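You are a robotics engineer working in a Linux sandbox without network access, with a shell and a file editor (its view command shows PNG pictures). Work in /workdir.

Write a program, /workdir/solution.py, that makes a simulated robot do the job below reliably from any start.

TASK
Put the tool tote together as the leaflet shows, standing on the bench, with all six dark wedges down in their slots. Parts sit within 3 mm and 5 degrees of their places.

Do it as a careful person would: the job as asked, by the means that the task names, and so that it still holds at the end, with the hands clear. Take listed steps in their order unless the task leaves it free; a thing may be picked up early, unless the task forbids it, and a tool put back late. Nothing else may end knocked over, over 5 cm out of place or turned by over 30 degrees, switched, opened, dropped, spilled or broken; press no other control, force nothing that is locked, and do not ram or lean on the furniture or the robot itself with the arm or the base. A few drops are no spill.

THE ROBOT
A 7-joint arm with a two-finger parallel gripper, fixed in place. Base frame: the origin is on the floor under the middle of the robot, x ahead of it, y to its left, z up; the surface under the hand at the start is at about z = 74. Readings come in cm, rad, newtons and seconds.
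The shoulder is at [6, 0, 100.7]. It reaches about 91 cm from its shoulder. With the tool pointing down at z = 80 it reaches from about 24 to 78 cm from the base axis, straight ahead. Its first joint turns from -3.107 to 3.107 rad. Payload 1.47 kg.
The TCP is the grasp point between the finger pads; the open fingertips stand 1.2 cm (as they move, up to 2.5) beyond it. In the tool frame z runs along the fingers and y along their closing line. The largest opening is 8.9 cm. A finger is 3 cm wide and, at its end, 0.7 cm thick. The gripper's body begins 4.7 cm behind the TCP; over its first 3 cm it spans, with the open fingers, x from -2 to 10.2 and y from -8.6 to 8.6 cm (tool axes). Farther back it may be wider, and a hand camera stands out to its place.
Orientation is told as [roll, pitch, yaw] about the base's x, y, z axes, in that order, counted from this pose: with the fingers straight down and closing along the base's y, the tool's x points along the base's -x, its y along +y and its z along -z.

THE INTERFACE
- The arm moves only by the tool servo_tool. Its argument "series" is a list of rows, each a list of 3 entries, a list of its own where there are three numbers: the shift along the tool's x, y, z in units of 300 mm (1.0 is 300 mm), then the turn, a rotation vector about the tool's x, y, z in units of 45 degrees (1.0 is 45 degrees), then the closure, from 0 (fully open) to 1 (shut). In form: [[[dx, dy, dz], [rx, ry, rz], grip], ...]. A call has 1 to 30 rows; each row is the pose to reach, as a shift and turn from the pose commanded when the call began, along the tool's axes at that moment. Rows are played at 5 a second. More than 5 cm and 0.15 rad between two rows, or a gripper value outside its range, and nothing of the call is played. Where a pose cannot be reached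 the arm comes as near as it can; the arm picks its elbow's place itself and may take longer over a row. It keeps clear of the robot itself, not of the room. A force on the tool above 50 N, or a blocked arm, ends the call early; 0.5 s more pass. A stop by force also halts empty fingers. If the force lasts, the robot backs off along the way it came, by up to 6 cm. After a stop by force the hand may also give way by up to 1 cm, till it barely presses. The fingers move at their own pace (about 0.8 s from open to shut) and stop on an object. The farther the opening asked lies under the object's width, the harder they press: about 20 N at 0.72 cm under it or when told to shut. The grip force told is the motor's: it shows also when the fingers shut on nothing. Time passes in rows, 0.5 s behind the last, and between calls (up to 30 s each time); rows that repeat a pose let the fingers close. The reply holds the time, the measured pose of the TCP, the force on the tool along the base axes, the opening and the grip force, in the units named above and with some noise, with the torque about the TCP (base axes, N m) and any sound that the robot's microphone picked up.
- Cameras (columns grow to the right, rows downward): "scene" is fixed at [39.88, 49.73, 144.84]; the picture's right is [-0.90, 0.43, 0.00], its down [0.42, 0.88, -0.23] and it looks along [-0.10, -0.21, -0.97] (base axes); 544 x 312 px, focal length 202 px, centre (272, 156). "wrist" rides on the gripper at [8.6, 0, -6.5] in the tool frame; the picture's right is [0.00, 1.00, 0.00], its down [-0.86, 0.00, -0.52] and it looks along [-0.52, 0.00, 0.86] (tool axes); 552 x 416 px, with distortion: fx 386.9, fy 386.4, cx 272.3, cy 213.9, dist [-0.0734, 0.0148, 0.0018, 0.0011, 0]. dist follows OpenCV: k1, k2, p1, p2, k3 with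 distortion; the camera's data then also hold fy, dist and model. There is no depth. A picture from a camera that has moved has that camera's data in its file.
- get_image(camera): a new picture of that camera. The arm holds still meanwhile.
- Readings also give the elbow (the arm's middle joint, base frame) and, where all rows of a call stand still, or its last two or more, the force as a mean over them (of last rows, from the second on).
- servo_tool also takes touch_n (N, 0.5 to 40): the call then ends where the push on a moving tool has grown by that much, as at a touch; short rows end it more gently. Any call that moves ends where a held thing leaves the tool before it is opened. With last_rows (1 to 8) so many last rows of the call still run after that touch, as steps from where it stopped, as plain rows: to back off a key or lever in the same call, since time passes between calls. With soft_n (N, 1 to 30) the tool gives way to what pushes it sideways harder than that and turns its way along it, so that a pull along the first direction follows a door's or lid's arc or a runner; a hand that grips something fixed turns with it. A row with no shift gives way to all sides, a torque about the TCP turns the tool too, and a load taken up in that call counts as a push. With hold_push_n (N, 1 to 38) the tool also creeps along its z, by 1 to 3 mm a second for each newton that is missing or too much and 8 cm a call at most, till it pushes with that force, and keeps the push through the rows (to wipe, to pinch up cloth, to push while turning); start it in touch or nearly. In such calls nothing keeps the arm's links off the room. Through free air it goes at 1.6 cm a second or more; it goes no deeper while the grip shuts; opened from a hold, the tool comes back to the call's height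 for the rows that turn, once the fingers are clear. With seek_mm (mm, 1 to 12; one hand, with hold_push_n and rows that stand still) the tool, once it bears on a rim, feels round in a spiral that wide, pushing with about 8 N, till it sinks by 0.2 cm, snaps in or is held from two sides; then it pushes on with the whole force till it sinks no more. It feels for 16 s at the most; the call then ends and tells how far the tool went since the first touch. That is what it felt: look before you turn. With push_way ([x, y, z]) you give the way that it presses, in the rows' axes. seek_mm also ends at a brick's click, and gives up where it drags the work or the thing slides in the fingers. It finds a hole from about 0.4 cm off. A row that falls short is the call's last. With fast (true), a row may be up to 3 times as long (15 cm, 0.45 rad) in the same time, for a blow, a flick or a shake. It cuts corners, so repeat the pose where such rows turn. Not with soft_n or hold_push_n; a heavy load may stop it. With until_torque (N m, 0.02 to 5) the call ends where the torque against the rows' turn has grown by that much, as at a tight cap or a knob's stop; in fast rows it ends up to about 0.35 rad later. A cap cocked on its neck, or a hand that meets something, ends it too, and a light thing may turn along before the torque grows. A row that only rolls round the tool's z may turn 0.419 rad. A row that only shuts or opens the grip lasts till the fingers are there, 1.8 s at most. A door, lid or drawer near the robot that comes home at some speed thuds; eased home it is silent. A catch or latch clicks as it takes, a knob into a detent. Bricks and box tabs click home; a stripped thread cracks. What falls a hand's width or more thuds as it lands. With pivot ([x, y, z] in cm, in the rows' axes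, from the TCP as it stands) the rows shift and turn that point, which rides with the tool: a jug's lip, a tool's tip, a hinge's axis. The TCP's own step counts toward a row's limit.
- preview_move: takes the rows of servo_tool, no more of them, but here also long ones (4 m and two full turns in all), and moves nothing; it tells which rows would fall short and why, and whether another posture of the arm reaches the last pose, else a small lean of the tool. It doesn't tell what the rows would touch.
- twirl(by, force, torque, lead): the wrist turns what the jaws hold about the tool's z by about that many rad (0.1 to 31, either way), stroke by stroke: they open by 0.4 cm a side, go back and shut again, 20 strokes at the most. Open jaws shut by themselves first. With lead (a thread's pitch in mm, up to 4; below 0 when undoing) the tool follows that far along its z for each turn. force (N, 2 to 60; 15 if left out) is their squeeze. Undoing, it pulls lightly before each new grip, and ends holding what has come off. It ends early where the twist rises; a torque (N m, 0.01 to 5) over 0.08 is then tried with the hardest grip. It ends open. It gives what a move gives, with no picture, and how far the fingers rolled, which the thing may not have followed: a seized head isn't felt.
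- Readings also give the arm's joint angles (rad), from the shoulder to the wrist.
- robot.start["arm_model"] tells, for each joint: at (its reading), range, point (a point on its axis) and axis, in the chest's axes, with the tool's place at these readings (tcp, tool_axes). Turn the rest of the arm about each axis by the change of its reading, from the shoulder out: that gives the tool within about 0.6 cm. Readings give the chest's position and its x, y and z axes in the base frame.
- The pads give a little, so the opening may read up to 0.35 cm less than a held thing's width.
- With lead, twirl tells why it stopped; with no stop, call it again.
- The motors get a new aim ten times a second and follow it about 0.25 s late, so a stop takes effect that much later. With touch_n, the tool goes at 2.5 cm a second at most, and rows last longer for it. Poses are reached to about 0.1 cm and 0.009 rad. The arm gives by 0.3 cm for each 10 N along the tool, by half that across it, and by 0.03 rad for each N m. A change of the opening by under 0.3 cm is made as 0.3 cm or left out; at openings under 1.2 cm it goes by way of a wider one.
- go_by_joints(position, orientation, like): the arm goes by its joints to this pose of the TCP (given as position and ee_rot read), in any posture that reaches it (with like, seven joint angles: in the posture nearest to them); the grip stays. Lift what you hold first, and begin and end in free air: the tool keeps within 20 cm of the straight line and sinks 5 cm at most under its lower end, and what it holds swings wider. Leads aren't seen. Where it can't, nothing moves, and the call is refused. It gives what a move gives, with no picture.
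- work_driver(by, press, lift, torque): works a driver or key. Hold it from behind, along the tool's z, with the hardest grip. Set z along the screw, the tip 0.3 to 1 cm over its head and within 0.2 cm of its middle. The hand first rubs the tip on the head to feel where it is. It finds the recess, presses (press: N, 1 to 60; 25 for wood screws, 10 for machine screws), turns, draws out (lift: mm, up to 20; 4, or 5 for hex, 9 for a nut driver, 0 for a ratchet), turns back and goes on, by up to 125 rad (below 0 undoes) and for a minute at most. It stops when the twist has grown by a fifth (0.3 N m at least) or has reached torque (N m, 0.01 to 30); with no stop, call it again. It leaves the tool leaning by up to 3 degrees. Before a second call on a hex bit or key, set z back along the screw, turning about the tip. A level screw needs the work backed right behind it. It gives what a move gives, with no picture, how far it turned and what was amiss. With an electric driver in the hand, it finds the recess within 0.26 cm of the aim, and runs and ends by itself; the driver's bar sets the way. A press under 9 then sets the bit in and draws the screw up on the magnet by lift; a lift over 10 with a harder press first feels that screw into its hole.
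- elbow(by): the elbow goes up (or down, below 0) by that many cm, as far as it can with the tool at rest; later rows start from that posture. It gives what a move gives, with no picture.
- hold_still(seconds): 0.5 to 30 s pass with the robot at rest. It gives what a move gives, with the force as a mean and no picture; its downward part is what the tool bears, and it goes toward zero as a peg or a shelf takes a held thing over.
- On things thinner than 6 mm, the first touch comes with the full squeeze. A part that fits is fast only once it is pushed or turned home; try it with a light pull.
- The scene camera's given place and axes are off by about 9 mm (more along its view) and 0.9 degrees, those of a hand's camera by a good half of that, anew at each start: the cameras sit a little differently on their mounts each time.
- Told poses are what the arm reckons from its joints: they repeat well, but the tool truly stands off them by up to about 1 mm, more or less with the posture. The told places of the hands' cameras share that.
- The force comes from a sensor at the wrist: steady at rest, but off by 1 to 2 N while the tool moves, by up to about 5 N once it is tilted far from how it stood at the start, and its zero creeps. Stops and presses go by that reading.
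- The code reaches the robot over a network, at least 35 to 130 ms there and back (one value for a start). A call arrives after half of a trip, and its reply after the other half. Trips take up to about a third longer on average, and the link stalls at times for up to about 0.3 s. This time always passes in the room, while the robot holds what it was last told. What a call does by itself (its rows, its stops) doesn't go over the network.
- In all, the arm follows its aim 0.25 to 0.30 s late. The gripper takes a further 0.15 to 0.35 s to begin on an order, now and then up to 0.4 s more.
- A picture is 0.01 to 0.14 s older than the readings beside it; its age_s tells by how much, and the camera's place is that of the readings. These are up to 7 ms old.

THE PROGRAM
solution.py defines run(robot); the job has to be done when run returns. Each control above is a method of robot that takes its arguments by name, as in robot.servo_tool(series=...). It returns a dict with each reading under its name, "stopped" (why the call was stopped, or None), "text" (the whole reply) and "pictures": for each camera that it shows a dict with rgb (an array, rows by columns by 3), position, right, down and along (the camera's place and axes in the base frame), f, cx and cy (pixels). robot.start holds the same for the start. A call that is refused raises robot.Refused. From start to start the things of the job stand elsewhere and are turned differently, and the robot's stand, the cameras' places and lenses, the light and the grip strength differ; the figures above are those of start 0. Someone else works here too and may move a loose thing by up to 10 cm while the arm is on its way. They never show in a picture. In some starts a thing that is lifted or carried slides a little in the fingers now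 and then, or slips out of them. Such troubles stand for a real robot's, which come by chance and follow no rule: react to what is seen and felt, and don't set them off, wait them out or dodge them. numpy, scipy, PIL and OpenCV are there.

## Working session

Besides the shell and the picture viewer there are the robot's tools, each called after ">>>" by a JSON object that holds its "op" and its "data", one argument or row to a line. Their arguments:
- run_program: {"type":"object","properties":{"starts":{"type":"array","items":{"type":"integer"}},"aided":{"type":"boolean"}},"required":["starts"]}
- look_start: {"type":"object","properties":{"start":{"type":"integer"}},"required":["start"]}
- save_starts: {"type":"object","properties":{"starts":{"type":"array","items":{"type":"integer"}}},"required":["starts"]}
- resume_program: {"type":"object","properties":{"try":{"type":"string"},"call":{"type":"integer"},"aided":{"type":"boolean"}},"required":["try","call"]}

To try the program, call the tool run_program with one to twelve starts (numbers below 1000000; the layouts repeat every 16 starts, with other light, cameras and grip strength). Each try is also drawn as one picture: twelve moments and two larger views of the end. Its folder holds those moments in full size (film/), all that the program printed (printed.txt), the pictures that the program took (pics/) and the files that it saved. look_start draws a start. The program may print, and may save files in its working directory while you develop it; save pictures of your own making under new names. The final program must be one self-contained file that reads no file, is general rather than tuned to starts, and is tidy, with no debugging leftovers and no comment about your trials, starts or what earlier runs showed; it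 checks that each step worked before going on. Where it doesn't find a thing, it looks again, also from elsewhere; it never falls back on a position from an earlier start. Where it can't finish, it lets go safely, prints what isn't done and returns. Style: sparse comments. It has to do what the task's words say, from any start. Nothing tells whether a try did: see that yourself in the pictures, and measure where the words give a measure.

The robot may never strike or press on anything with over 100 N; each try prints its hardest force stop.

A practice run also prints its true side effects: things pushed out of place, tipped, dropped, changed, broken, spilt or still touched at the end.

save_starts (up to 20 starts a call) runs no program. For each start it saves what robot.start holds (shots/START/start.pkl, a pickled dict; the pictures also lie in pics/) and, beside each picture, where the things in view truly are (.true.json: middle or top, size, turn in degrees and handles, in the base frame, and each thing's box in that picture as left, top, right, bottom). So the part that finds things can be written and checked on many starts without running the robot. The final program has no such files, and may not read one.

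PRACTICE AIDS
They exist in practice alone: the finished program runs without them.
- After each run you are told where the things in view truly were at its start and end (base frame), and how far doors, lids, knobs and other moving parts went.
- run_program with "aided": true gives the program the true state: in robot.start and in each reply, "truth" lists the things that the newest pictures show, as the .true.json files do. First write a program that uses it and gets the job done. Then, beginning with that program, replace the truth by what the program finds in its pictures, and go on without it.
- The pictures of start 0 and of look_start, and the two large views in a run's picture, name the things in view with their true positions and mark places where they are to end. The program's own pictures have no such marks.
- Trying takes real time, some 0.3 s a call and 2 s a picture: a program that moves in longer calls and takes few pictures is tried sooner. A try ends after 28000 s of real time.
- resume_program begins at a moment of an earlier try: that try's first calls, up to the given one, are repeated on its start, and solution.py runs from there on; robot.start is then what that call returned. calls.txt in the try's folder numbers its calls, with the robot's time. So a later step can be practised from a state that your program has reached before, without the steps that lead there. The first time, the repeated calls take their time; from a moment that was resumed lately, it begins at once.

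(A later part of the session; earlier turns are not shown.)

```bash
cd /workdir; cat src/45_lookout.py
```

```text
# ---------------------------------------------------------------- finding things

STOCK = {BOTTOM: 1, LEAFLET: 1, END: 2, SIDE: 2, STAND: 1, HANDLE: 1, DIVIDER: 2, WEDGE: 6}
# Spots to look at (ahead of the bottom and to its left), with the view's azimuth and slant.
FIRST_TOUR = [(12, -12, -0.8, 0.8), (12, -36, -1.0, 0.55), (-2, -40, -1.9, 0.1), (-10, -26, -2.4, 0.32),
              (0, 0, -1.9, 0.55), (-8, 0, 3.1, 0.1), (0, 0, 1.9, 0.55), (-12, 28, 2.4, 0.32), (0, 34, 1.6, 0.1),
              (10, 28, 1.0, 0.55), (10, 10, 0.8, 0.8)]
SECOND_TOUR = [(-22, 30, 2.4, 0.55), (-24, -5, 3.1, 0.32), (-14, -45, -1.9, 0.55), (5, -52, -1.2, 0.55)]
THIRD_TOUR = [(24, -30, -0.6, 0.55), (22, 0, 0.4, 0.32), (20, 25, 0.8, 0.55), (-5, 42, 1.6, 0.55), (0, 0, 2.4, 0.1)]

AT_REST = np.array([0.1, 0.1, 0.005, 0.0003, 0.0003, 0.02])
AS_A_WHOLE = np.array([0.3, 0.3, 0.03, 0.0007, 0.0007, 0.03])
IN_PLAY = np.array([0.02, 0.02, 0.002, 0.0002, 0.001, 0.003])
IN_HOLES = np.array([0.3, 0.001, 0.001, 0.0001, 0.0001, 0.0001])
GUIDED = np.array([0.008, 0.008, 0.1, 0.0003, 0.0003, 0.002])
IN_HAND = np.array([0.05, 0.02, 0.03, 0.003, 0.005, 0.003])
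JUST_TAKEN = np.array([0.05, 0.02, 0.001, 0.003, 0.0001, 0.003])
SAGGED = np.array([0.001, 0.02, 1.5, 0.003, 0.0001, 0.003])
SWUNG = np.array([0.001, 0.02, 0.001, 0.003, 0.4, 0.003])
KNOCKED = np.array([1.5, 0.02, 1.5, 0.003, 0.4, 0.003])
PAD_RADIUS = 2.1  # how far out the pads' friction acts against a turn


def levelled(T, z):
    return shift(*T[:2, 3], z) @ spin(heading(T[:3, 0]) * Z)


def between_pads(hold, before):
    """The new hold, freed of those changes that the pads do not allow."""
    off = hold @ inv(before)
    return shift(off[:3, 3] * [1, 0, 1]) @ spin(rotvec(off) * Y) @ before


def best_of(fits):
    return max(fits, key=lambda fit: fit.merit)


class Lookout(Bench):
    """Finds the things on the bench and keeps track of them."""
    tote_seen = held_seen = False

    def rough_bottom(self):
        view = self.arm.view_of('scene', Camera())
        grid = floor_grid((15, -60), (90, 80), 0.7)
        uv, framed = view.project(at_height(grid, self.level))
        near = np.abs(norm(grid - self.arm.shoulder[:2]) - 54) < 26
        view.camera.bench = bench_colour(sample(view.colour, uv)[framed & near])
        evidence = evidence_for(BOTTOM, [view], [], grid, self.level)
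        T = template_peaks(BOTTOM, BOTTOM.rests[0], evidence, grid, near, 1)[0][1]
        return self.facing(shift(0, 0, self.level) @ T)

    def facing(self, T):
        """The bottom's pose, turned so that x points away from the robot."""
        away = T[:2, 1] @ (T[:3, 3] - self.arm.shoulder)[:2] > 0
        return T @ spin((QUARTER if away else -QUARTER) * Z)

    def tour(self, frame, stops):
        return [view for u, v, azimuth, slant in stops
                for view in self.view(carry(frame, [u, v, 0]), 42, heading(frame[:, 0]) + azimuth, slant)]

    def find_bottom(self, frame, views):
        grid = carry(frame, at_height(floor_grid((-15, -30), (15, 30), 1.0), 0))
        colours = [sample(view.colour, uv)[framed] for view in views for uv, framed in [view.project(grid)]]
        self.arm.camera.bench = bench_colour(np.concatenate(colours))
        for fit in search(BOTTOM, views, [], frame[:3, 3], 35, BOTTOM.rests):
            bottom = Thing(BOTTOM, fit.T)
            self.arm.camera.offset = np.eye(4)
            rise = calibrate(self.arm.camera, [bottom], views, WIDE)
            if Fit([bottom], views, [], spans=(2, 2)).score > 0.55:
                self.level += rise
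                return bottom
        self.arm.camera.offset = np.eye(4)

    def hunt(self, shape, views, find):
        """The pose of one more thing of this shape among the fits that find(views) gives, or None.

        Doubtful finds get a closer look.
        """
        fits = []
        for k in range(4):
            fits = find(views) + [Fit([Thing(shape, fit.T)], views, [t for t in self.things if not t.lost], spans=NEAR)
                                  for fit in fits]
            top = max((fit.score for fit in fits), default=0)
            if top < (0.35 if k < 3 else 0.55 - 0.06 * self.unrest):
                return None
            fit = best_of(fit for fit in fits if fit.score > top - 0.08)
            if k == 3 or (fit.score > 0.72 and fit.count > 8 * shape.radius + 40):
                return fit.T
            middle, fits = carry(fit.T, shape.middle), [fit]
            views += self.view(middle, 22 if shape is WEDGE else 36,
                               heading(middle - self.arm.shoulder) + (1.6, -1.6, 0)[k], 0.2)

    def take_stock(self, frame, views, any_way_up):
        spot = carry(frame, (0, -5, 0))
        for shape, number in STOCK.items():
            rests = shape.rests if any_way_up else shape.rests[:1]
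            while len(self.of(shape)) < number:
                T = leaflet_pose(views, frame) if shape is LEAFLET else self.hunt(
                    shape, views, lambda views: search(shape, views, self.things, spot, 62, rests))
                if T is None:
                    break
                self.things.append(Thing(shape, T))
        return len(self.things) == sum(STOCK.values())

    def survey(self):
        arm, bottom, views = self.arm, None, []
        self.floor = 27
        arm.move(shift(0, 0, max(0, self.level + 33 - arm.T[2, 3])) @ arm.T, 2)
        for _ in range(3):
            frame = self.rough_bottom()
            outward = unit((frame[:3, 3] - arm.shoulder) * [1, 1, 0])
            arm.by_joints(shift(*(arm.shoulder + 42 * outward)[:2], self.level + 35)
                          @ spin((heading(outward) - 0.9) * Z) @ DOWN)
            self.set_outline(carry(frame, box(-14, 14, -30, 28, 0, 0)), frame[:, 0])
            views += self.tour(frame, FIRST_TOUR)
            bottom = self.find_bottom(frame, views)
            if bottom:
                break
        else:
            raise Trouble('the bottom is not to be seen')
        self.bottom, self.things = bottom, [bottom]
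        frame = self.facing(bottom.T)
        for later, stops in enumerate(([], SECOND_TOUR, THIRD_TOUR)):
            views += self.tour(frame, stops)
            if self.take_stock(frame, views, later == 2):
                break
        parts = [thing for thing in self.things if thing.shape is not LEAFLET]
        self.level += calibrate(arm.camera, parts, views, (4, 3, 2, 2))
        self.set_outline(self.corners(), frame[:, 0])
        self.floor = 0

    def corners(self):
        return np.concatenate([thing.corners for thing in self.things])

    def find_missing(self):
        """Tours the bench again, from new places if that has been in vain before."""
        frame, stops = self.facing(self.bottom.T), np.array(THIRD_TOUR + SECOND_TOUR[::-1] + FIRST_TOUR)
        with self.aloft(18):
            views = self.tour(frame, stops + self.unrest * self.dice.normal(0, [3, 3, 0.6, 0.1], stops.shape))
            self.take_stock(frame, views, False) or self.take_stock(frame, views, True)
        self.widen_fence(self.corners())

    def tote(self):
        return [thing for thing in self.things if thing.seat or thing is self.bottom]

    def move_tote(self, move):
        for thing in self.tote():
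            thing.T = rigid(move @ thing.T)

    def refit(self, things, views, close, far):
        """Fits things near where they were, and farther off if they are not seen there."""
        fit = Fit(things, views, self.things, close, spans=NEAR)
        if fit.score < 0.65 and fit.count > 8:
            wide = Fit(things, views, self.things, far, spans=WIDE)
            if wide.score > max(fit.score + 0.12, 0.5) and wide.total > 1.1 * fit.total:
                return wide
        return fit

    def pads_frame(self, tool):
        """The middle of the pads' patch on the held thing, with y across the pads and z upward between them."""
        pad, closing = carry(tool, PAD), tool[:3, 1]
        depths = self.held.shape.distance(carry(inv(self.held.T), pad))
        up = unit(Z - closing[2] * closing)
        return pose(np.c_[np.cross(closing, up), closing, up], pad[depths <= max(0, depths.min())].mean(0))

    def track_held(self, view, just_taken=False):
        """Follows the held thing. Its weight may draw it down between the pads, and swing it if it is held off centre.

        A board is seen edge on, which tells little of its pitch: so it is taken to move in this way only.
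        """
        thing, others = self.held, [other for other in self.things if other is not self.held]
        thing.T = view.tool @ self.first_hold
        pads = self.pads_frame(view.tool)
        lever = carry(inv(pads), thing.middle)[0]
        bite = carry(inv(pads), thing.corners)[:, 2].max() - carry(inv(pads) @ view.tool, PAD)[:, 2].min()
        swings = abs(lever) > 0.4
        pivot = pads @ shift(-PAD_RADIUS ** 2 / lever * X) if swings else pads

        def fitted(spread, about, spans, move=np.eye(4)):
            return Fit([Thing(thing.shape, about @ move @ inv(about) @ thing.T)], [view], others, spread, about, spans)

        def slid(sag, spans):
            move = spin(sag / carry(inv(pivot), thing.middle)[0] * Y) if swings else shift(-sag * Z)
            return fitted(np.maximum(SWUNG if swings else SAGGED, 0 if edge_on else IN_HAND), pivot, spans, move)

        edge_on = thing.shape in (SIDE, DIVIDER) and self.width < 2
        if edge_on:
            fit = first = fitted(JUST_TAKEN, pads, NEAR) if just_taken else slid(0, NEAR)
        else:
            fit = first = fitted(IN_HAND, pads, NEAR)
        if fit.score < 0.85 and not just_taken:
            sunk = [slid(sag, WIDE[3:]) for sag in np.arange(0, min(bite, 3.6) + abs(lever) / 2, 0.45)]
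            fit = best_of([fit] + [other for other in sunk if other.score > 0.5 and other.merit > 1.2 * fit.merit
                                   and carry(other.T, thing.shape.middle)[2] < thing.middle[2] - 0.1])
        unforced = fit
        doubt, proof = (0.55, 0.66) if thing.shape is not WEDGE else (0.3, 0.78) if fit is first else (0.75, 0.66)
        if fit.score < doubt:
            knocked = [fitted(KNOCKED, pads, WIDE[2:], shift(-sag * Z) @ spin(turn * Y))
                       for sag in np.arange(0, min(bite, 3.6), 1.2) for turn in (0, -0.25, 0.25)]
            fit = best_of([fit] + [other for other in knocked if other.score > proof and other.merit > 1.3 * fit.merit])
        if thing.shape is HANDLE or (thing.shape is SIDE and (fit is not unforced or fit.score < 0.5)):
            fit = lengthwise(thing, fit, [view], others)
        self.held_seen = fit.score > 0.3 - 0.1 * self.unrest or fit.count < 60 or thing.shape is WEDGE
        if fit.score > 0.35:
            self.hold = inv(view.tool) @ fit.T
            if just_taken or fit is not first or thing.shape.apart(fit.T, thing.T) > 0.25:
                self.first_hold = between_pads(self.hold, self.first_hold)
        thing.T = view.tool @ self.hold

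    def lean_ends(self, angle):
        for end in self.tote():
            if end.shape is END:
                upright = levelled(end.T, self.bottom.T[2, 3])
                end.T = spin_about(upright[:3, 3], angle * self.bottom.T[:3, 1]) @ upright

    def track_tote(self, views):
        """Follows the tote as a whole, then each part in its play. The bar can make the ends lean."""
        bottom, fits = self.bottom, {}
        self.move_tote(levelled(bottom.T, self.level) @ inv(bottom.T))
        for lean in (0, 0.022, -0.022, 0.045, -0.045) if len(self.tote()) > 10 else (0,):
            self.lean_ends(lean)
            fits[lean] = self.refit(self.tote(), views, AS_A_WHOLE, ON_BENCH)
            if fits[0].score > 0.75 or fits[0].count < 50:
                break
        lean = max(fits, key=lambda lean: fits[lean].merit)
        fit = fits[lean]
        self.lean_ends(lean)
        self.tote_seen = fit.count > 50 and fit.score > 0.45
        if self.tote_seen:
            self.move_tote(fit.move)
            for thing in self.tote():
                fit = Fit([thing], views, self.things, IN_PLAY, thing.T, (4, 3, 2, 2))
                if fit.count > 25 and fit.score > 0.5:
                    thing.T = fit.T
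        elif fit.count > 55 and fit.score < (0.35 if fit.count > 150 else 0.15):
            bottom.lost = True

    def review(self, views):
        """Brings all that the pictures show up to date."""
        self.track_tote(views)
        for thing in self.things:
            if thing not in [self.held, *self.tote()] and thing.shape is not LEAFLET and not thing.lost:
                at_rest = abs(thing.corners[:, 2].min() - self.level) < 0.5 and any(
                    np.abs((rest @ twin)[2, :3] - thing.T[2, :3]).max() < 0.02
                    for rest in thing.shape.rests for twin in thing.shape.twins)
                fit = self.refit([thing], views, *((AT_REST, ON_BENCH) if at_rest else (ANYHOW / 5, ANYHOW)))
                if thing.shape is HANDLE:
                    fit = lengthwise(thing, fit, views, self.things)
                if fit.count > 15 and fit.score > 0.6:
                    thing.T = fit.T
                elif fit.count > 25 + 3 * thing.shape.radius and fit.score < 0.3:
                    thing.lost = True

    def look(self, just_taken=False):
        view = self.arm.picture()
        if self.held:
            self.track_held(view, just_taken)
        self.review([view])
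        return view

    def look_at(self, thing):
        """A look from close by. A thing that does not fit it well is to be sought anew, unless it just has been."""
        fit = Fit([thing], [self.look()], self.things, IN_PLAY, spans=(2, 2))
        thing.lost |= fit.count > 25 and fit.score < (0.72 if thing.shape is SIDE else 0.55) and not thing.sought

    def tote_candidates(self, spot, radius, views):
        """Fits of the tote as far as it is built, standing within radius of a spot."""
        bottom, tote = self.bottom, self.tote()
        others = [other for other in self.things if other not in tote and not other.lost]
        body = Solid(np.concatenate([carry(inv(bottom.T) @ part.T, part.shape.blocks) for part in tote]))
        body.twins = BOTTOM.twins[:1]
        grid = floor_grid(spot[:2] - radius - 20, spot[:2] + radius + 20, 0.5)
        shapes = {part.shape for part in tote} - {SIDE, HANDLE}
        woods = [evidence_for(shape, views, others, grid, self.level) for shape in shapes]
        peaks = template_peaks(body, np.eye(4), lambda z: np.minimum(1, sum(wood(z) for wood in woods)), grid,
                               norm(grid - spot[:2]) < radius, 4)
        moves = [max((shift(self.level * Z) @ T @ twin @ inv(bottom.T) for twin in BOTTOM.twins), key=np.trace)
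                 for _, T in peaks]
        return [Fit([Thing(part.shape, move @ part.T) for part in tote], views, others, spans=WIDE[:4] + WIDE)
                for move in moves]

    def candidates(self, shape, guesses, spot, radius, views):
        """Fits of the shape at some guessed poses, on the bench round a spot, and failing these, anywhere near it."""
        if shape is BOTTOM:
            return self.tote_candidates(spot, radius, views)
        others = [other for other in self.things if not other.lost]

        def fitted(poses, spans=WIDE):
            fits = (Fit([Thing(shape, T)], views, others, ANYHOW, shift(carry(T, shape.middle)), spans) for T in poses)
            return [fit for fit in fits if fit.count > 20 and carry(fit.T, shape.hull)[:, 2].min() > self.level - 0.3
                    and all(overlap(shape, fit.T, other) < 0.25 for other in others)]

        fits = search(shape, views, others, spot, radius, shape.rests) + fitted(guesses)
        if radius < 30 and all(fit.score < 0.75 for fit in fits):
            poses = tumbled_poses(shape, views, others, spot, min(radius, 18))
            flips = [spin_about(shape.middle, np.pi * axis) for axis in (X, Y, Z) if len(shape.twins) < 4]
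            fits += fitted(poses + [T @ flip for T in poses[:1] for flip in flips])
        for _ in range(3):  # in the shade colours mislead, so doubtful fits are also sought by their edges alone
            best = sorted(fits, key=lambda fit: -fit.score)[:3]
            if best and 0.35 < best[0].score < 0.65:
                fits += fitted([fit.T @ shift(self.dice.normal(0, 0.3, 3))
                                @ spin_about(shape.middle, self.dice.normal(0, 0.5 / shape.radius, 3))
                                for fit in best * 4], NEAR)
        return fits

    def find_tote_from_above(self):
        """With something in the hand, only a look from higher up is to be had."""
        self.rise(self.arm.T[2, 3] + 12)
        view = self.look()
        if not self.tote_seen:
            fit = best_of(self.tote_candidates(self.bottom.middle, 15, [view]))
            if fit.score > 0.55 and fit.count > 80:
                self.move_tote(fit.T @ inv(self.bottom.T))

    def find_again(self, thing, guesses):
        """Looks for a lost thing in ever wider circles. Returns the pictures."""
        spot, views = np.r_[thing.middle[:2], self.level], []
        azimuth, frame = heading(spot - self.arm.shoulder), self.facing(self.bottom.T)
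        guesses = [T for T in [thing.T, *guesses] if norm(T[:3, 3] - spot) < 30]
        with self.aloft(18):
            for radius, turns in ((15, (1.5, -1.5, 0)), (28, (2.4, -2.4, 0.7)), (70, ())):
                for turn in turns:
                    views += self.view(spot + 2 * Z, 34 if radius < 20 else 44, azimuth + turn, 0.45)
                if not turns:
                    views += self.tour(frame, FIRST_TOUR + SECOND_TOUR)
                find = functools.partial(self.candidates, thing.shape, guesses, spot, radius)
                T = self.hunt(thing.shape, views, find)
                if T is not None:
                    break
            else:
                raise Trouble(f'a {thing.shape.name} is not to be seen')
        if thing is self.bottom:
            self.move_tote(T @ inv(thing.T))
        else:
            thing.T = T
        thing.lost, thing.sought = False, True
        self.widen_fence(thing.corners)
        return views
```

```bash
cd /workdir; cat src/60_job.py
```

```text
# ---------------------------------------------------------------- handling

# Offsets to try in turn where a part does not enter: the way it can slide in the fingers, and square to that.
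NUDGES = 0.06 * np.array([(0, 0), (0, 0), (1, 0), (-1, 0), (0, 0.8), (0, -0.8), (2, 0), (-2, 0),
                          (0, 0), (3, 0), (-3, 0), (1, 0.8), (-1, -0.8), (1, -0.8), (-1, 0.8)])
LAG = np.repeat([0.1, 0.009], 3)


class Handler(Planner):
    """Takes things, sets them down and fits them."""

    def __init__(self, robot):
        super().__init__(robot)
        self.entered, self.fallen, self.taken_hold = None, False, None

    def take(self, plan):
        """Grips the thing as planned, after a last look at it."""
        arm, thing = self.arm, plan.thing
        thing.T = thought = thing.T @ plan.twin
        self.travel(thing.T @ plan.grip @ shift(0, 0, -HOVER), plan.width + SPARE)
        self.look_at(thing)
        if any(other.lost for other in self.things) or thing.shape.apart(thing.T, thought) > 0.8:
            raise Trouble('things have moved')
        grip = thing.T @ plan.grip
        if not self.go([grip @ shift(0, 0, -k) for k in (4.5, 3.5, 2.7, 2, 1.4, 0.9, 0.5, 0.2, 0)], touch_n=6):
            if norm(arm.T[:3, 3] - grip[:3, 3]) > 0.3:
                arm.move(grip @ shift(0, 0, -HOVER))
                self.bumps.append(grip)
                thing.lost = True
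                raise Trouble('the fingers met something')
            arm.move(shift(0.1 * Z) @ arm.T)
        arm.set_opening(0)
        self.width = plan.width
        if not -0.5 < arm.opening - plan.width < 0.25:
            self.let_go()
            self.bumps.append(grip)
            thing.lost = True
            raise Trouble(f'no grip on the {thing.shape.name}')
        self.held, self.fallen, thing.sought = thing, abs(thing.T[2, 2]) < 0.9, False
        self.hold = self.first_hold = between_pads(inv(arm.measured) @ thing.T, inv(plan.G))
        self.look(just_taken=True)
        self.taken_hold = self.hold

    def let_go(self):
        arm, self.held = self.arm, None
        arm.set_opening(self.width + SPARE)
        arm.follow([arm.T @ shift(0, 0, -k) for k in (0.4, 1, 2, 3, 4.5, HOVER)])

    def creep(self, way, length, most):
        """Goes on by single millimetres till the push reaches `most`. Tells whether it went all the way."""
        rest = self.arm.force()
        for _ in range(max(1, round(length / 0.1))):
            if not self.go([shift(0.1 * way) @ self.arm.T] * 4) or (rest - self.arm.felt) @ way > most:
                return False
        return True

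    def set_down(self, T):
        self.travel(shift(2.5 * Z) @ T @ inv(self.hold))
        self.look()
        over = shift(1.6 * Z) @ T @ inv(self.hold)
        self.go(line(self.arm.T, over, 0.4, 0.05) + line(over, shift(-1.1 * Z) @ over, 0.25), touch_n=4)
        self.creep(-Z, 2.5, 0.6)
        thing = self.held
        self.let_go()
        thing.T = T
        thing.stops += (thing.middle[:2],)
        self.look_at(thing)
        if thing.shape is SIDE and self.fallen and abs(T[2, 2]) > 0.9:  # which face has the grooves shows best now
            thing.lost = True

    def slide(self, T):
        """Slides the held thing over the bench."""
        self.go(line(self.arm.T, T @ inv(self.hold), 0.3), touch_n=8)
        self.let_go()
        self.look()

    def drag(self, thing):
        """Draws a thing that cannot be gripped into the open with the shut fingertips."""
        arm, poses = self.arm, self.plan_dragging(thing)
        if poses is None:
            raise Trouble(f'the {thing.shape.name} cannot be moved')
        self.travel(poses[0] @ shift(0, 0, -4), 0)
        self.go(line(arm.T, shift(0.4 * Z) @ poses[0], 0.4), touch_n=4)
        self.creep(-Z, 1.4, 3)
        step = shift(poses[1][:3, 3] - poses[0][:3, 3])
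        self.go(line(arm.T, step @ arm.T, 0.3), touch_n=8)
        self.go(line(arm.T, arm.T @ shift(0, 0, -4)))
        thing.T, thing.lost = step @ thing.T, True

    def aim(self, seat, left):
        """Where the held part is to stand before a gate."""
        way, closing = self.way_out(seat), self.arm.T[:3, 1]
        sliding = unit(np.cross(way, Z if seat.shape is END else closing))
        main, other = NUDGES[seat.misses % len(NUDGES)] * (2.5 if seat.shape is WEDGE else 1)
        if seat.rise:
            main, other = 2 * other, main
        offset = main * sliding + other * np.cross(way, sliding) * (seat.shape is not END)
        if seat.shape is SIDE:
            offset -= 0.02 * self.bottom.T[:3, :3] @ seat.aside  # the groove's inner wall guides it, the outer does not
        return shift(offset) @ self.place_of(seat, left) @ seat.stance

    def pivoting(self, seat, dip, swing=0.0):
        """A turn of the bar in its first hole."""
        hole = carry(self.place_of(seat), 10.7 * seat.way + 0.8 * Z)
        return spin_about(hole, dip * np.cross(self.way_out(seat), Z) + swing * Z)

    def confirm(self, seat):
        """Makes sure that the last look showed nothing against going on with the held part."""
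        thing = self.held
        slid = not self.held_seen or (seat.rise and thing.shape.apart(self.hold, self.taken_hold) > 1.3)
        if slid and thing is not self.entered and self.depth_left(seat, thing.T) < seat.start + seat.rise:
            self.withdraw(seat, seat.start + seat.rise)
        if self.bottom.lost or slid:
            raise Trouble(f'the {thing.shape.name} has slid in the fingers' if slid else 'the tote has moved')

    def align(self, seat, gate):
        """Brings the held part square before a gate. Returns how far it is from it.

        The servo comes to rest up to half a millimetre off, anew after each small detour;
        so it makes detours until the picture shows the part in line.
        """
        arm, thing, R = self.arm, self.held, self.bottom.T[:3, :3]
        way, aside = R @ seat.way, R @ seat.aside
        leads = [-14 * seat.way + 0.8 * Z] if seat.shape is HANDLE else seat.leads
        across = np.eye(3) - np.outer(way, way) - (np.outer(Z, Z) if seat.shape is END else 0)
        slack = np.where(seat.aside, 1, 2 if seat.rise else 1) * (3 if seat.shape is WEDGE else 1)
        errors = [np.zeros(6)]
        for k in range(7):
            lag = np.clip(np.mean(errors[1:] or errors, 0), -LAG, LAG)
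            goal = self.aim(seat, gate + 0.28) @ inv(self.hold) @ shift(-lag[:3]) @ spin(-lag[3:])
            if gate == seat.gates[0]:
                detour = shift(0.9 * way + 0.35 * (aside + np.cross(way, aside))) @ goal @ spin([0.025] * 3)
            else:
                detour = shift(0.4 * way) @ self.pivoting(seat, 0.025, 0.025) @ goal
            if seat.shape is END:
                goal = shift(0.2 * Z) @ goal
            back = shift(0.4 * way) @ arm.T
            self.go([back] + line(back, detour, 0.5) + [detour] + line(detour, goal, 0.4) + [goal])
            if seat.shape is END:
                self.creep(-Z, 0.7, 1.5)
            commanded, view = arm.T, self.look()
            self.bottom.lost |= not self.tote_seen
            self.confirm(seat)
            off = inv(commanded) @ view.tool
            errors.append(np.r_[off[:3, 3], rotvec(off)])
            left = self.depth_left(seat, thing.T) - seat.rise / 2
            wanted = self.aim(seat, left)
            miss = carry(thing.T, leads) - carry(wanted, leads)
            if seat.shape is END:  # it stands on the bench, whatever height the picture suggests
                rays = carry(wanted, leads) - view.T[:3, 3]
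                miss -= rays * miss[:, 2:] / rays[:, 2:]
            miss, skew = (np.abs(miss @ across @ R) / slack).max(), norm(rotvec(inv(wanted) @ thing.T)) / slack.min()
            if max(miss / 0.03, skew / 0.007) < 1 + 0.18 * k:
                break
        return left - gate

    def heel_and_toe(self, seat, gap):
        """Lowers a board's heel into its groove, moves it up to the groove's floor, and brings the toe in as well."""
        along = unit(np.subtract(*carry(self.held.T, seat.leads)) * [1, 1, 0])
        if not self.creep(-Z, gap + 0.6 * seat.rise, 1.2):
            return False
        self.creep(along, 0.3 if seat.shape is SIDE else 0.4, 1.0)
        if not self.creep(-Z, 0.9 * seat.rise, 1.5 if seat.shape is SIDE else 3):
            return False
        T = self.held.T
        level = shift(-0.1 * along) @ T @ spin_about(seat.leads[1], -rotvec(seat.stance)) @ inv(T)
        return self.go(line(self.arm.T, level @ self.arm.T, 0.3, 0.015))

    def withdraw(self, seat, left):
        """Draws the held part straight back till its leads have this much left."""
        way, thing = self.way_out(seat), self.held
        depths = (carry(thing.T, seat.leads) - carry(self.place_of(seat), seat.leads)) @ way
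        least = self.depth_left(seat, thing.T) if seat.shape is HANDLE else depths.min()
        self.go(line(self.arm.T, shift(max(0.2, left - least) * way) @ self.arm.T, 0.3), touch_n=12)

    def enter(self, seat, gate):
        thing = self.held
        for _ in range(4 if seat.rise else 7):
            gap = self.align(seat, gate)
            if seat.rise:
                free = self.heel_and_toe(seat, gap)
            else:
                depth, most = {END: (0.8, 6), WEDGE: (0.4, 5), HANDLE: (0.4, 2)}[seat.shape]
                free = self.creep(-self.way_out(seat), max(gap, 0) + depth, most)
            self.look()
            inside = gate - self.depth_left(seat, thing.T)
            if free and (inside > 0.08 and self.astray(seat, thing.T) < 0.35 if seat.rise else inside > 0.18):
                seat.misses, self.entered = 0, thing
                return
            seat.misses += 1
            self.withdraw(seat, gate + 0.6)
        raise Trouble(f'the {seat.shape.name} does not enter')

    def pass_ledge(self, seat):
        """Brings a side past the tops of its grooves' outer walls, which begin lower than the inner ones."""
        arm, thing = self.arm, self.held
        for nudge in 0.03, 0.08, 0.05, 0.13:
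            start = shift(-nudge * self.bottom.T[:3, :3] @ seat.aside) @ self.place_of(seat, 8.2) @ inv(thing.T) @ arm.T
            self.go(line(arm.T, start, 0.25, 0.02) + [start] + line(start, shift(-1.2 * Z) @ start, 0.2), touch_n=5)
            self.look()
            if self.astray(seat, thing.T) < 0.25 and self.depth_left(seat, thing.T) < 7.3:
                return
            self.withdraw(seat, 8.2)

    def advance(self, seat, left):
        """Slides the held part along its way till this much is left; draws it out again where it sticks."""
        arm, thing, stride, snags = self.arm, self.held, 2.0, 0
        way, now = self.way_out(seat), self.depth_left(seat, thing.T)
        while now > left + 0.15:
            if snags > 3 or self.bottom.lost or self.astray(seat, thing.T) > 0.45:
                self.withdraw(seat, seat.start)
                self.entered = None
                raise Trouble(f'the {seat.shape.name} sticks')
            step, start = min(now - left, stride), self.place_of(seat, now) @ inv(self.hold) if snags else arm.T
            if not self.go(line(arm.T, start, 0.3) + line(start, shift(-step * way) @ start, 0.25), touch_n=7):
                self.go([shift(0.2 * way) @ arm.T] * 2)
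            self.look()
            before, now = now, self.depth_left(seat, thing.T)
            stride, snags = (5.0, snags) if before - now > 0.5 * step else (1.0, snags + 1)

    def stir(self, T, way):
        """Frees a bar that binds by small moves across its way."""
        sides = 0 * Z, np.cross(way, Z), np.cross(Z, way), Z, -Z, 0 * Z
        self.go([shift(0.15 * side) @ T for side in sides for _ in range(2)] + [T])

    def feed(self, seat, left):
        """Carries the bar on through the first end till this much is left, or the fingers come up to an end.

        An end that it rubs leans over and binds it: so it goes tip down, and gives way to the hole's walls.
        """
        arm, bar, way = self.arm, self.held, self.way_out(seat)
        rest, ease, snags = arm.force(), np.zeros(3), 0
        while True:
            now = self.depth_left(seat, bar.T)
            stride = min(3, now - left, self.stroke_from(seat, arm.T))
            if stride < 0.3:
                return
            if snags > 6 or self.bottom.lost:
                raise Trouble('the handle bar sticks')
            start, goal = (shift(ease) @ self.pivoting(seat, 0.03) @ self.place_of(seat, depth) @ inv(self.hold)
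                           for depth in (now, now - stride))
            self.go(line(arm.T, start, 0.4) + line(start, goal, 0.25), touch_n=2.5)
            push = arm.force() - rest
            if abs(push[2]) > 1.5:
                ease = np.clip(ease + 0.02 * push[2] * Z, -0.15, 0.15)
            if push @ way > 1.5:
                self.stir(shift(0.5 * way) @ arm.T, way)
            self.look()
            snags += self.depth_left(seat, bar.T) > now - 0.5

    def thread(self, seat, left):
        """Brings the bar's tip through the second end. Where it catches, the end leans away and holds the push."""
        arm, way = self.arm, self.way_out(seat)
        self.withdraw(seat, seat.gates[1] + 0.6)
        self.enter(seat, seat.gates[1])
        rest = arm.force()
        for _ in range(round((self.depth_left(seat, self.held.T) - left) / 0.1)):
            self.go([shift(-0.1 * way) @ arm.T] * 4)
            if (arm.felt - rest) @ way > 0.8:
                self.stir(arm.T, way)
                if (arm.felt - rest) @ way > 2:
                    break

    def insert(self, seat, until):
        thing = self.held
        if thing is not self.entered:
            for descend in False, True:
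                self.travel(self.approach(seat) @ inv(self.hold), descend=descend)
                self.look()
                self.bottom.lost |= descend and not self.tote_seen
                self.confirm(seat)
            home = self.place_of(seat, until) @ inv(self.hold)
            if not self.arm.solve(home)[1][0] or any(
                    hand_gap(part.shape, inv(home) @ part.T, self.width + 1, 0.2) < -0.05 for part in self.tote()):
                raise Trouble(f'the {seat.shape.name} has slid in the fingers')
            self.enter(seat, seat.gates[0])
        way = self.way_out(seat)
        if seat.shape is HANDLE:
            self.feed(seat, max(until, seat.gates[1] + 0.7))
            if until < seat.gates[1] and self.depth_left(seat, thing.T) < seat.gates[1] + 1.2:
                self.thread(seat, until)
        elif seat.shape is WEDGE:
            self.go(line(self.arm.T, shift((until + 0.3 - self.depth_left(seat, thing.T)) * Z) @ self.arm.T, 0.25),
                    touch_n=7)
            self.creep(-Z, until + 0.6, 2)
        else:
            if seat.shape is SIDE and self.depth_left(seat, thing.T) > 7.3:
                self.pass_ledge(seat)
            self.advance(seat, 0.3)
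            self.creep(-way, 0.7, 5 if seat.shape is END else 2)
< truncated lines 292-303 >
...the thing to have this much depth left, unless the pictures clearly show otherwise."""
        shape, others = thing.shape, [other for other in self.things if other is not thing]
        expected, guided = self.place_of(seat, left), seat.way[2] > 0
        if shape is HANDLE:  # in one hole only, it hangs tip down or tail down
            guesses = [self.pivoting(seat, dip) @ expected for dip in (0.06, -0.09)]
        else:
            guesses = [self.place_of(seat, depth) for depth in np.arange(0, min(seat.gates[-1], 4.5) + 0.3, 0.4)]
        fits = [Fit([Thing(shape, T)], views, others, GUIDED if guided else ANYHOW / 10, spans=NEAR)
                for T in [expected, *guesses]]
        for spread, spans in (ANYHOW / 10, NEAR), (ANYHOW, WIDE):
            fit = Fit([thing], views, others, spread, spans=spans)
            if not guided or shape.apart(fit.T, self.place_of(seat, self.depth_left(seat, fit.T))) > 0.8:
                fits.append(fit)
        fit, *rivals = (lengthwise(thing, fit, views, others) if shape is HANDLE else fit for fit in fits)
        if seat.rise and fit.score > 0.5:  # a board's long edges fit as well a little higher
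            rivals = [rival for rival in rivals if shape.apart(rival.T, fit.T) > 1.2]
        return best_of([fit] + [rival for rival in rivals if rival.merit > 1.35 * fit.merit + 3
                                and (shape is HANDLE or rival.score > fit.score + 0.1)])

    def check(self, seat, thing, views, left=0.0, felt_home=False):
        """Sees where a thing sits that should have this much depth left, and counts it in if it is home."""
        fit = self.fit_in_seat(seat, thing, views, left)
        thing.T = fit.T
        if seat.shape is HANDLE and self.in_holes(seat, fit.T).all():
            thing.T = self.place_of(seat, self.depth_left(seat, fit.T))
            thing.T = Fit([thing], views, self.things, IN_HOLES, thing.T, NEAR).T
            for key in (key for key in self.steps[5] if key.thing):  # a wedge in the bar goes with it
                key.thing.T = shift(self.depth_left(seat, thing.T) * self.way_out(seat)) @ self.bottom.T @ key.T
        thing.lost, seat.thing, thing.seat = fit.score < 0.27, None, None
        place, middle = self.place_of(seat), seat.shape.middle
        off = inv(place) @ thing.T
        miss = carry(off, middle) - middle
        if seat.way[2]:  # it cannot sink too far, and the hand tells its height better than a picture
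            miss[2] -= np.clip(miss[2], -0.5, 0.3 * felt_home)
        if not thing.lost and norm(rotvec(off)) < 0.08 and norm(miss) < (0.15 if seat.shape is HANDLE else 0.25):
            thing.T, seat.thing, thing.seat = place @ levelled(off, 0), thing, seat

    def press(self, seat, wedge):
        """Pushes a wedge that stands proud down with the shut fingertips, and feels where it ends."""
        arm, aside, rows = self.arm, self.bottom.T[:3, :3] @ seat.aside, self.seat_grips(seat, seat.short)
        grips = (shift(k * aside) @ self.place_of(seat) @ grasps_of(WEDGE).G[i]
                 for i, _, _ in rows for k in (0, 0.2, 0.4))
        grip = next((T for T in grips if self.hindrances([shift(k * Z) @ T for k in (1, 3, 4.6)], 0, self.tote())
                     in (set(), {wedge})), None)
        if grip is None:
            raise Trouble('a wedge is out of reach')
        over = shift(4.6 * Z) @ grip
        self.travel(over, 0)
        touched = not self.go(line(over, shift(0.4 * Z) @ grip, 0.15), touch_n=8)
        proud = max(0, hand(0)[0].gap(WEDGE, inv(arm.measured) @ self.place_of(seat)))
        self.go(line(arm.T, over) + line(over, over @ shift(0, 0, -2)), 4.0)
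        wedge.T = self.place_of(seat, proud)
        self.check(seat, wedge, [self.look()], proud, touched and proud < 0.2)
        wedge.lost |= not touched and not seat.thing

    def pushing_pose(self, seat, left):
        """A tool pose with the shut fingertips against the bar's tail when it is home, free from this far back."""
        way, tips = self.way_out(seat), np.concatenate(finger_blocks(0, -0.05)[::2])
        for lean, quarters in itertools.product((0, 0.25, -0.25), (1, 3, 0, 2)):
            outward = unit((self.bottom.T[:3, 3] + 14 * way - self.arm.shoulder) * [1, 1, 0])
            T = spin(lean * np.cross(outward, Z)) @ spin((heading(way) + quarters * QUARTER) * Z) @ DOWN
            corners = carry(T, tips)
            touching = carry(T, 2.4 * Z) * (1 - np.abs(Z)) - way * (way @ carry(T, 2.4 * Z) - (corners @ way).min())
            T = shift(carry(self.place_of(seat), 14 * seat.way + 0.35 * Z) - touching - corners[:, 2].min() * Z) @ T
            poses = np.array([shift(depth * way + rise * Z) @ T for depth, rise in ((0, 0), (left, 0), (left, 4))])
            if self.arm.solve(poses)[1].all() and self.room(poses[1], 0) > 0.2:
                return T
        raise Trouble('the handle bar is out of reach')

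    def push(self, seat, bar):
        """Pushes the bar home by its tail with the shut fingers: held fast, it would bind in its two holes.

        The fingers may touch it some way before their outline does; each stroke narrows down by how much.
        """
        arm, left, early = self.arm, self.depth_left(seat, bar.T), 0.9
        home = inv(self.place_of(seat)) @ self.pushing_pose(seat, left + 1.5)
        self.travel(shift(4 * Z) @ self.place_of(seat, left + 1.5) @ home, 0)
        self.travel(self.place_of(seat, left + 1.5) @ home)
        reached = np.inf
        for _ in range(6):
            expected = max(0, min(left, reached - early))
            bar.T = self.place_of(seat, expected)
            self.check(seat, bar, [self.look()], expected)
            left = self.depth_left(seat, bar.T)
            if left < 0.08 or bar.lost or self.bottom.lost or not self.in_holes(seat, bar.T).all():
                break
            seat.thing = bar.seat = None
            early = min(early, reached - left)
            self.go(line(arm.T, self.place_of(seat, early) @ home, 0.2), touch_n=2.5)
            reached = self.depth_left(seat, arm.measured @ inv(home))
            self.go(line(arm.T, shift(0.6 * self.way_out(seat)) @ arm.T, 0.3))
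        self.go(line(arm.T, shift(4 * Z) @ arm.T))


# ---------------------------------------------------------------- the job

class Job(Handler):
    def __init__(self, robot):
        super().__init__(robot)
        self.put_aside, self.target = [], None

    def move_aside(self, thing, waiting=()):
        """Sets the thing down in a free place: upright, or else on a face from which it can be stood upright."""
        if thing.shape is HANDLE and len(self.tote()) > 2 and self.engaged(self.steps[4][0], thing.T):
            raise Trouble('the handle bar is in the way')
        plan = self.plan_moving(thing, waiting)
        if not plan and len(self.tote()) == 1 and distance_between(thing, self.bottom) < 3:
            sliding = self.plan_sliding([thing])
            if sliding and not sliding.blockers & set(waiting):
                self.site = sliding.goal
                return self.carry_out(sliding, self.slide, [thing, *waiting])
        for other in set(waiting) & set(self.loose()) - {self.entered, *self.put_aside}:
            if not plan and distance_between(thing, other) < 8:
                self.put_aside.append(other)
                plan = self.plan_moving(other, self.loose())
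        if not plan or plan.blockers & set(waiting):
            plan = self.plan_drawing(thing)
            return self.carry_out(plan, self.slide) if plan else self.drag(thing)
        self.carry_out(plan, self.set_down, waiting)

    def choose(self, seats):
        """The best of these seats to fill next, and a plan for it."""
        options = []
        for seat in seats:
            for seat.way in (X, -X) if seat.shape is HANDLE else (seat.way,):
                plan = self.plan_fitting(seat, self.loose(seat.shape), seat.start)
                options += [(plan, seat, seat.way)] if plan else []
        if not options:
            return seats[0], None
        plan, seat, seat.way = min(options, key=lambda option: option[0].cost)
        return seat, plan

    def prepare(self):
        """Makes one move that is better made before the ends stand. Tells whether there was any."""
        if not list(self.good_sites(self.bottom.T[None], 0.5)):
            plan = self.plan_sliding()
            if plan:
                self.site = plan.goal
                self.carry_out(plan, self.slide)
                return True
        self.site = None
        for thing in self.loose():
            if (distance_between(thing, self.bottom) < 12 and thing.shape is not END and thing not in self.put_aside
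                    and not self.stays_at_hand(thing)):
                self.put_aside.append(thing)
                self.move_aside(thing)
                return True
        return False

    def carry_out(self, plan, then, waiting=()):
        """Takes the thing and goes on with it; but first clears away one thing that is in the way."""
        if plan.blockers:
            return self.move_aside(min(plan.blockers, key=lambda other: other.shape.radius), [plan.thing, *waiting])
        self.take(plan)
        then(plan.goal)

    def find_lost(self):
        """Finds a lost thing, and sees what else has been disturbed there. Tells whether any was lost."""
        thing = next((thing for thing in [self.bottom, *self.things] if thing.lost), None)
        if thing:
            views = self.find_again(thing, [self.place_of(seat, left) for seat in self.open_seats(thing.shape)
                                            for left in np.arange(0, min(seat.gates[-1], 4), 0.8)])
            self.review(views)
            self.check_seats(views)
        return thing is not None

    def do_next(self):
        for _ in range(5):
            if not self.find_lost():
                break
        self.skyline = self.relief(self.things, 7)
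        seats = self.open_seats()
        shape = seats[0].shape
        if not self.loose(shape):
            self.find_missing()
            if not self.loose(shape):
                raise Trouble(f'a {shape.name} is not to be seen')
        if len(self.tote()) == 1 and self.prepare():
            return
        begun = [(seat, thing) for seat in seats for thing in self.loose(shape) if self.engaged(seat, thing.T)]
        seat, self.entered = begun[0] if begun else (None, None)
        if begun:
            if shape is HANDLE and self.depth_left(seat, self.entered.T) < 0:
                seat.way = -seat.way
            left = self.depth_left(seat, self.entered.T)
            if shape is WEDGE or (shape is HANDLE and self.in_holes(seat, self.entered.T).all()):
                seat.misses += 1
                if seat.misses % 4:
                    return (self.press if shape is WEDGE else self.push)(seat, self.entered)
            plan = self.plan_fitting(seat, [self.entered], max(left, seat.gates[1]) if shape is HANDLE else left)
            if shape is WEDGE and left > 1.2:  # it stands on its tip, and is better put in afresh
                self.entered = None
        else:
            seat, plan = self.choose(seats)
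        if plan:
            self.target = seat
            self.carry_out(plan, functools.partial(self.insert, seat))
        elif self.loose(shape) and self.seat_grips(seat, seat.start) and not begun:
            self.move_aside(min(self.loose(shape), key=lambda thing: -thing.T[2, 2]))
        else:
            raise Trouble(f'no {shape.name} can be brought to its place')

    def free_hand(self):
        """Leaves what is held in its seat if it has entered, else in a free place or right below."""
        thing, seat = self.held, self.target
        if thing and thing is self.bottom:
            self.let_go()
        elif thing and seat and seat.shape is thing.shape and (thing is self.entered or self.engaged(seat, thing.T)):
            self.leave(seat)
        elif thing:
            self.look()
            if self.bottom.lost:
                self.find_tote_from_above()
            spot = self.spot_for_held()
            if spot is not None:
                with contextlib.suppress(Trouble):
                    self.set_down(spot)
            if self.held:
                height = thing.corners[:, 2].min() - self.level
                self.go(line(self.arm.T, shift(-height * Z) @ self.arm.T, 0.3), touch_n=3)
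                self.let_go()
                thing.lost = True

    def check_seats(self, views):
        """Reopens the seats whose parts are seen not to be in place.

        An end that is wedged cannot have left; a part that its weight keeps down has to be seen clearly elsewhere.
        """
        wedges = [seat.thing for seat in self.steps[1] if seat.thing]
        for thing in self.tote() if self.tote_seen else ():
            wedged = thing.shape is END and any(norm(wedge.middle - thing.middle) < 10 for wedge in wedges)
            fit = Fit([thing], views, self.things, IN_PLAY, spans=(2, 2))
            if thing.seat and not wedged and fit.count > 25 and (fit.score < 0.5 or thing.shape is HANDLE):
                rival = thing.seat.way[2] and self.fit_in_seat(thing.seat, thing, views, 0)
                if not rival or (rival.score > 0.6 and thing.shape.apart(rival.T, thing.T) > 0.8):
                    self.check(thing.seat, thing, views)

    def inspect(self):
        frame = self.facing(self.bottom.T)
        views = [view for v, azimuth in ((-9, 0.9), (-9, -1.9), (9, -0.9), (9, 1.9))
                 for view in self.view(carry(frame, (0, v, 19)), 24, heading(frame[:, 0]) + azimuth)]
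        self.track_tote(views)
        self.check_seats(views)
        self.find_lost()

    def assemble(self):
        most, idle, troubles = 1, 0, 0
        while self.open_seats() and idle < 24:
            try:
                self.free_hand()
                if troubles and troubles % 4 == 0:
                    troubles += 1
                    self.inspect()
                self.unrest = 0.3 * min(max(0, troubles - 1, idle - 10), 5)
                self.do_next()
                if not self.open_seats():
                    self.inspect()
            except (Trouble, self.arm.robot.Refused) as trouble:
                troubles += 1
                print(f'Trying again: {trouble}.')
            idle += 1
            if len(self.tote()) > most:
                most, idle, troubles, self.put_aside = len(self.tote()), 0, 0, []

    def stand_clear(self):
        self.free_hand()
        self.rise(self.level + 32)


def run(robot):
    job = Job(robot)
    for steps in (job.survey, job.assemble), (job.stand_clear,):
        try:
            for step in steps:
                step()
        except (Trouble, robot.Refused) as trouble:
            print(f'Stopped: {trouble}.')
    missing = [seat.shape.name for step in job.steps for seat in step if not seat.thing]
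    print('Not in place: ' + ', '.join(missing) if missing else 'The tote is assembled.')
```

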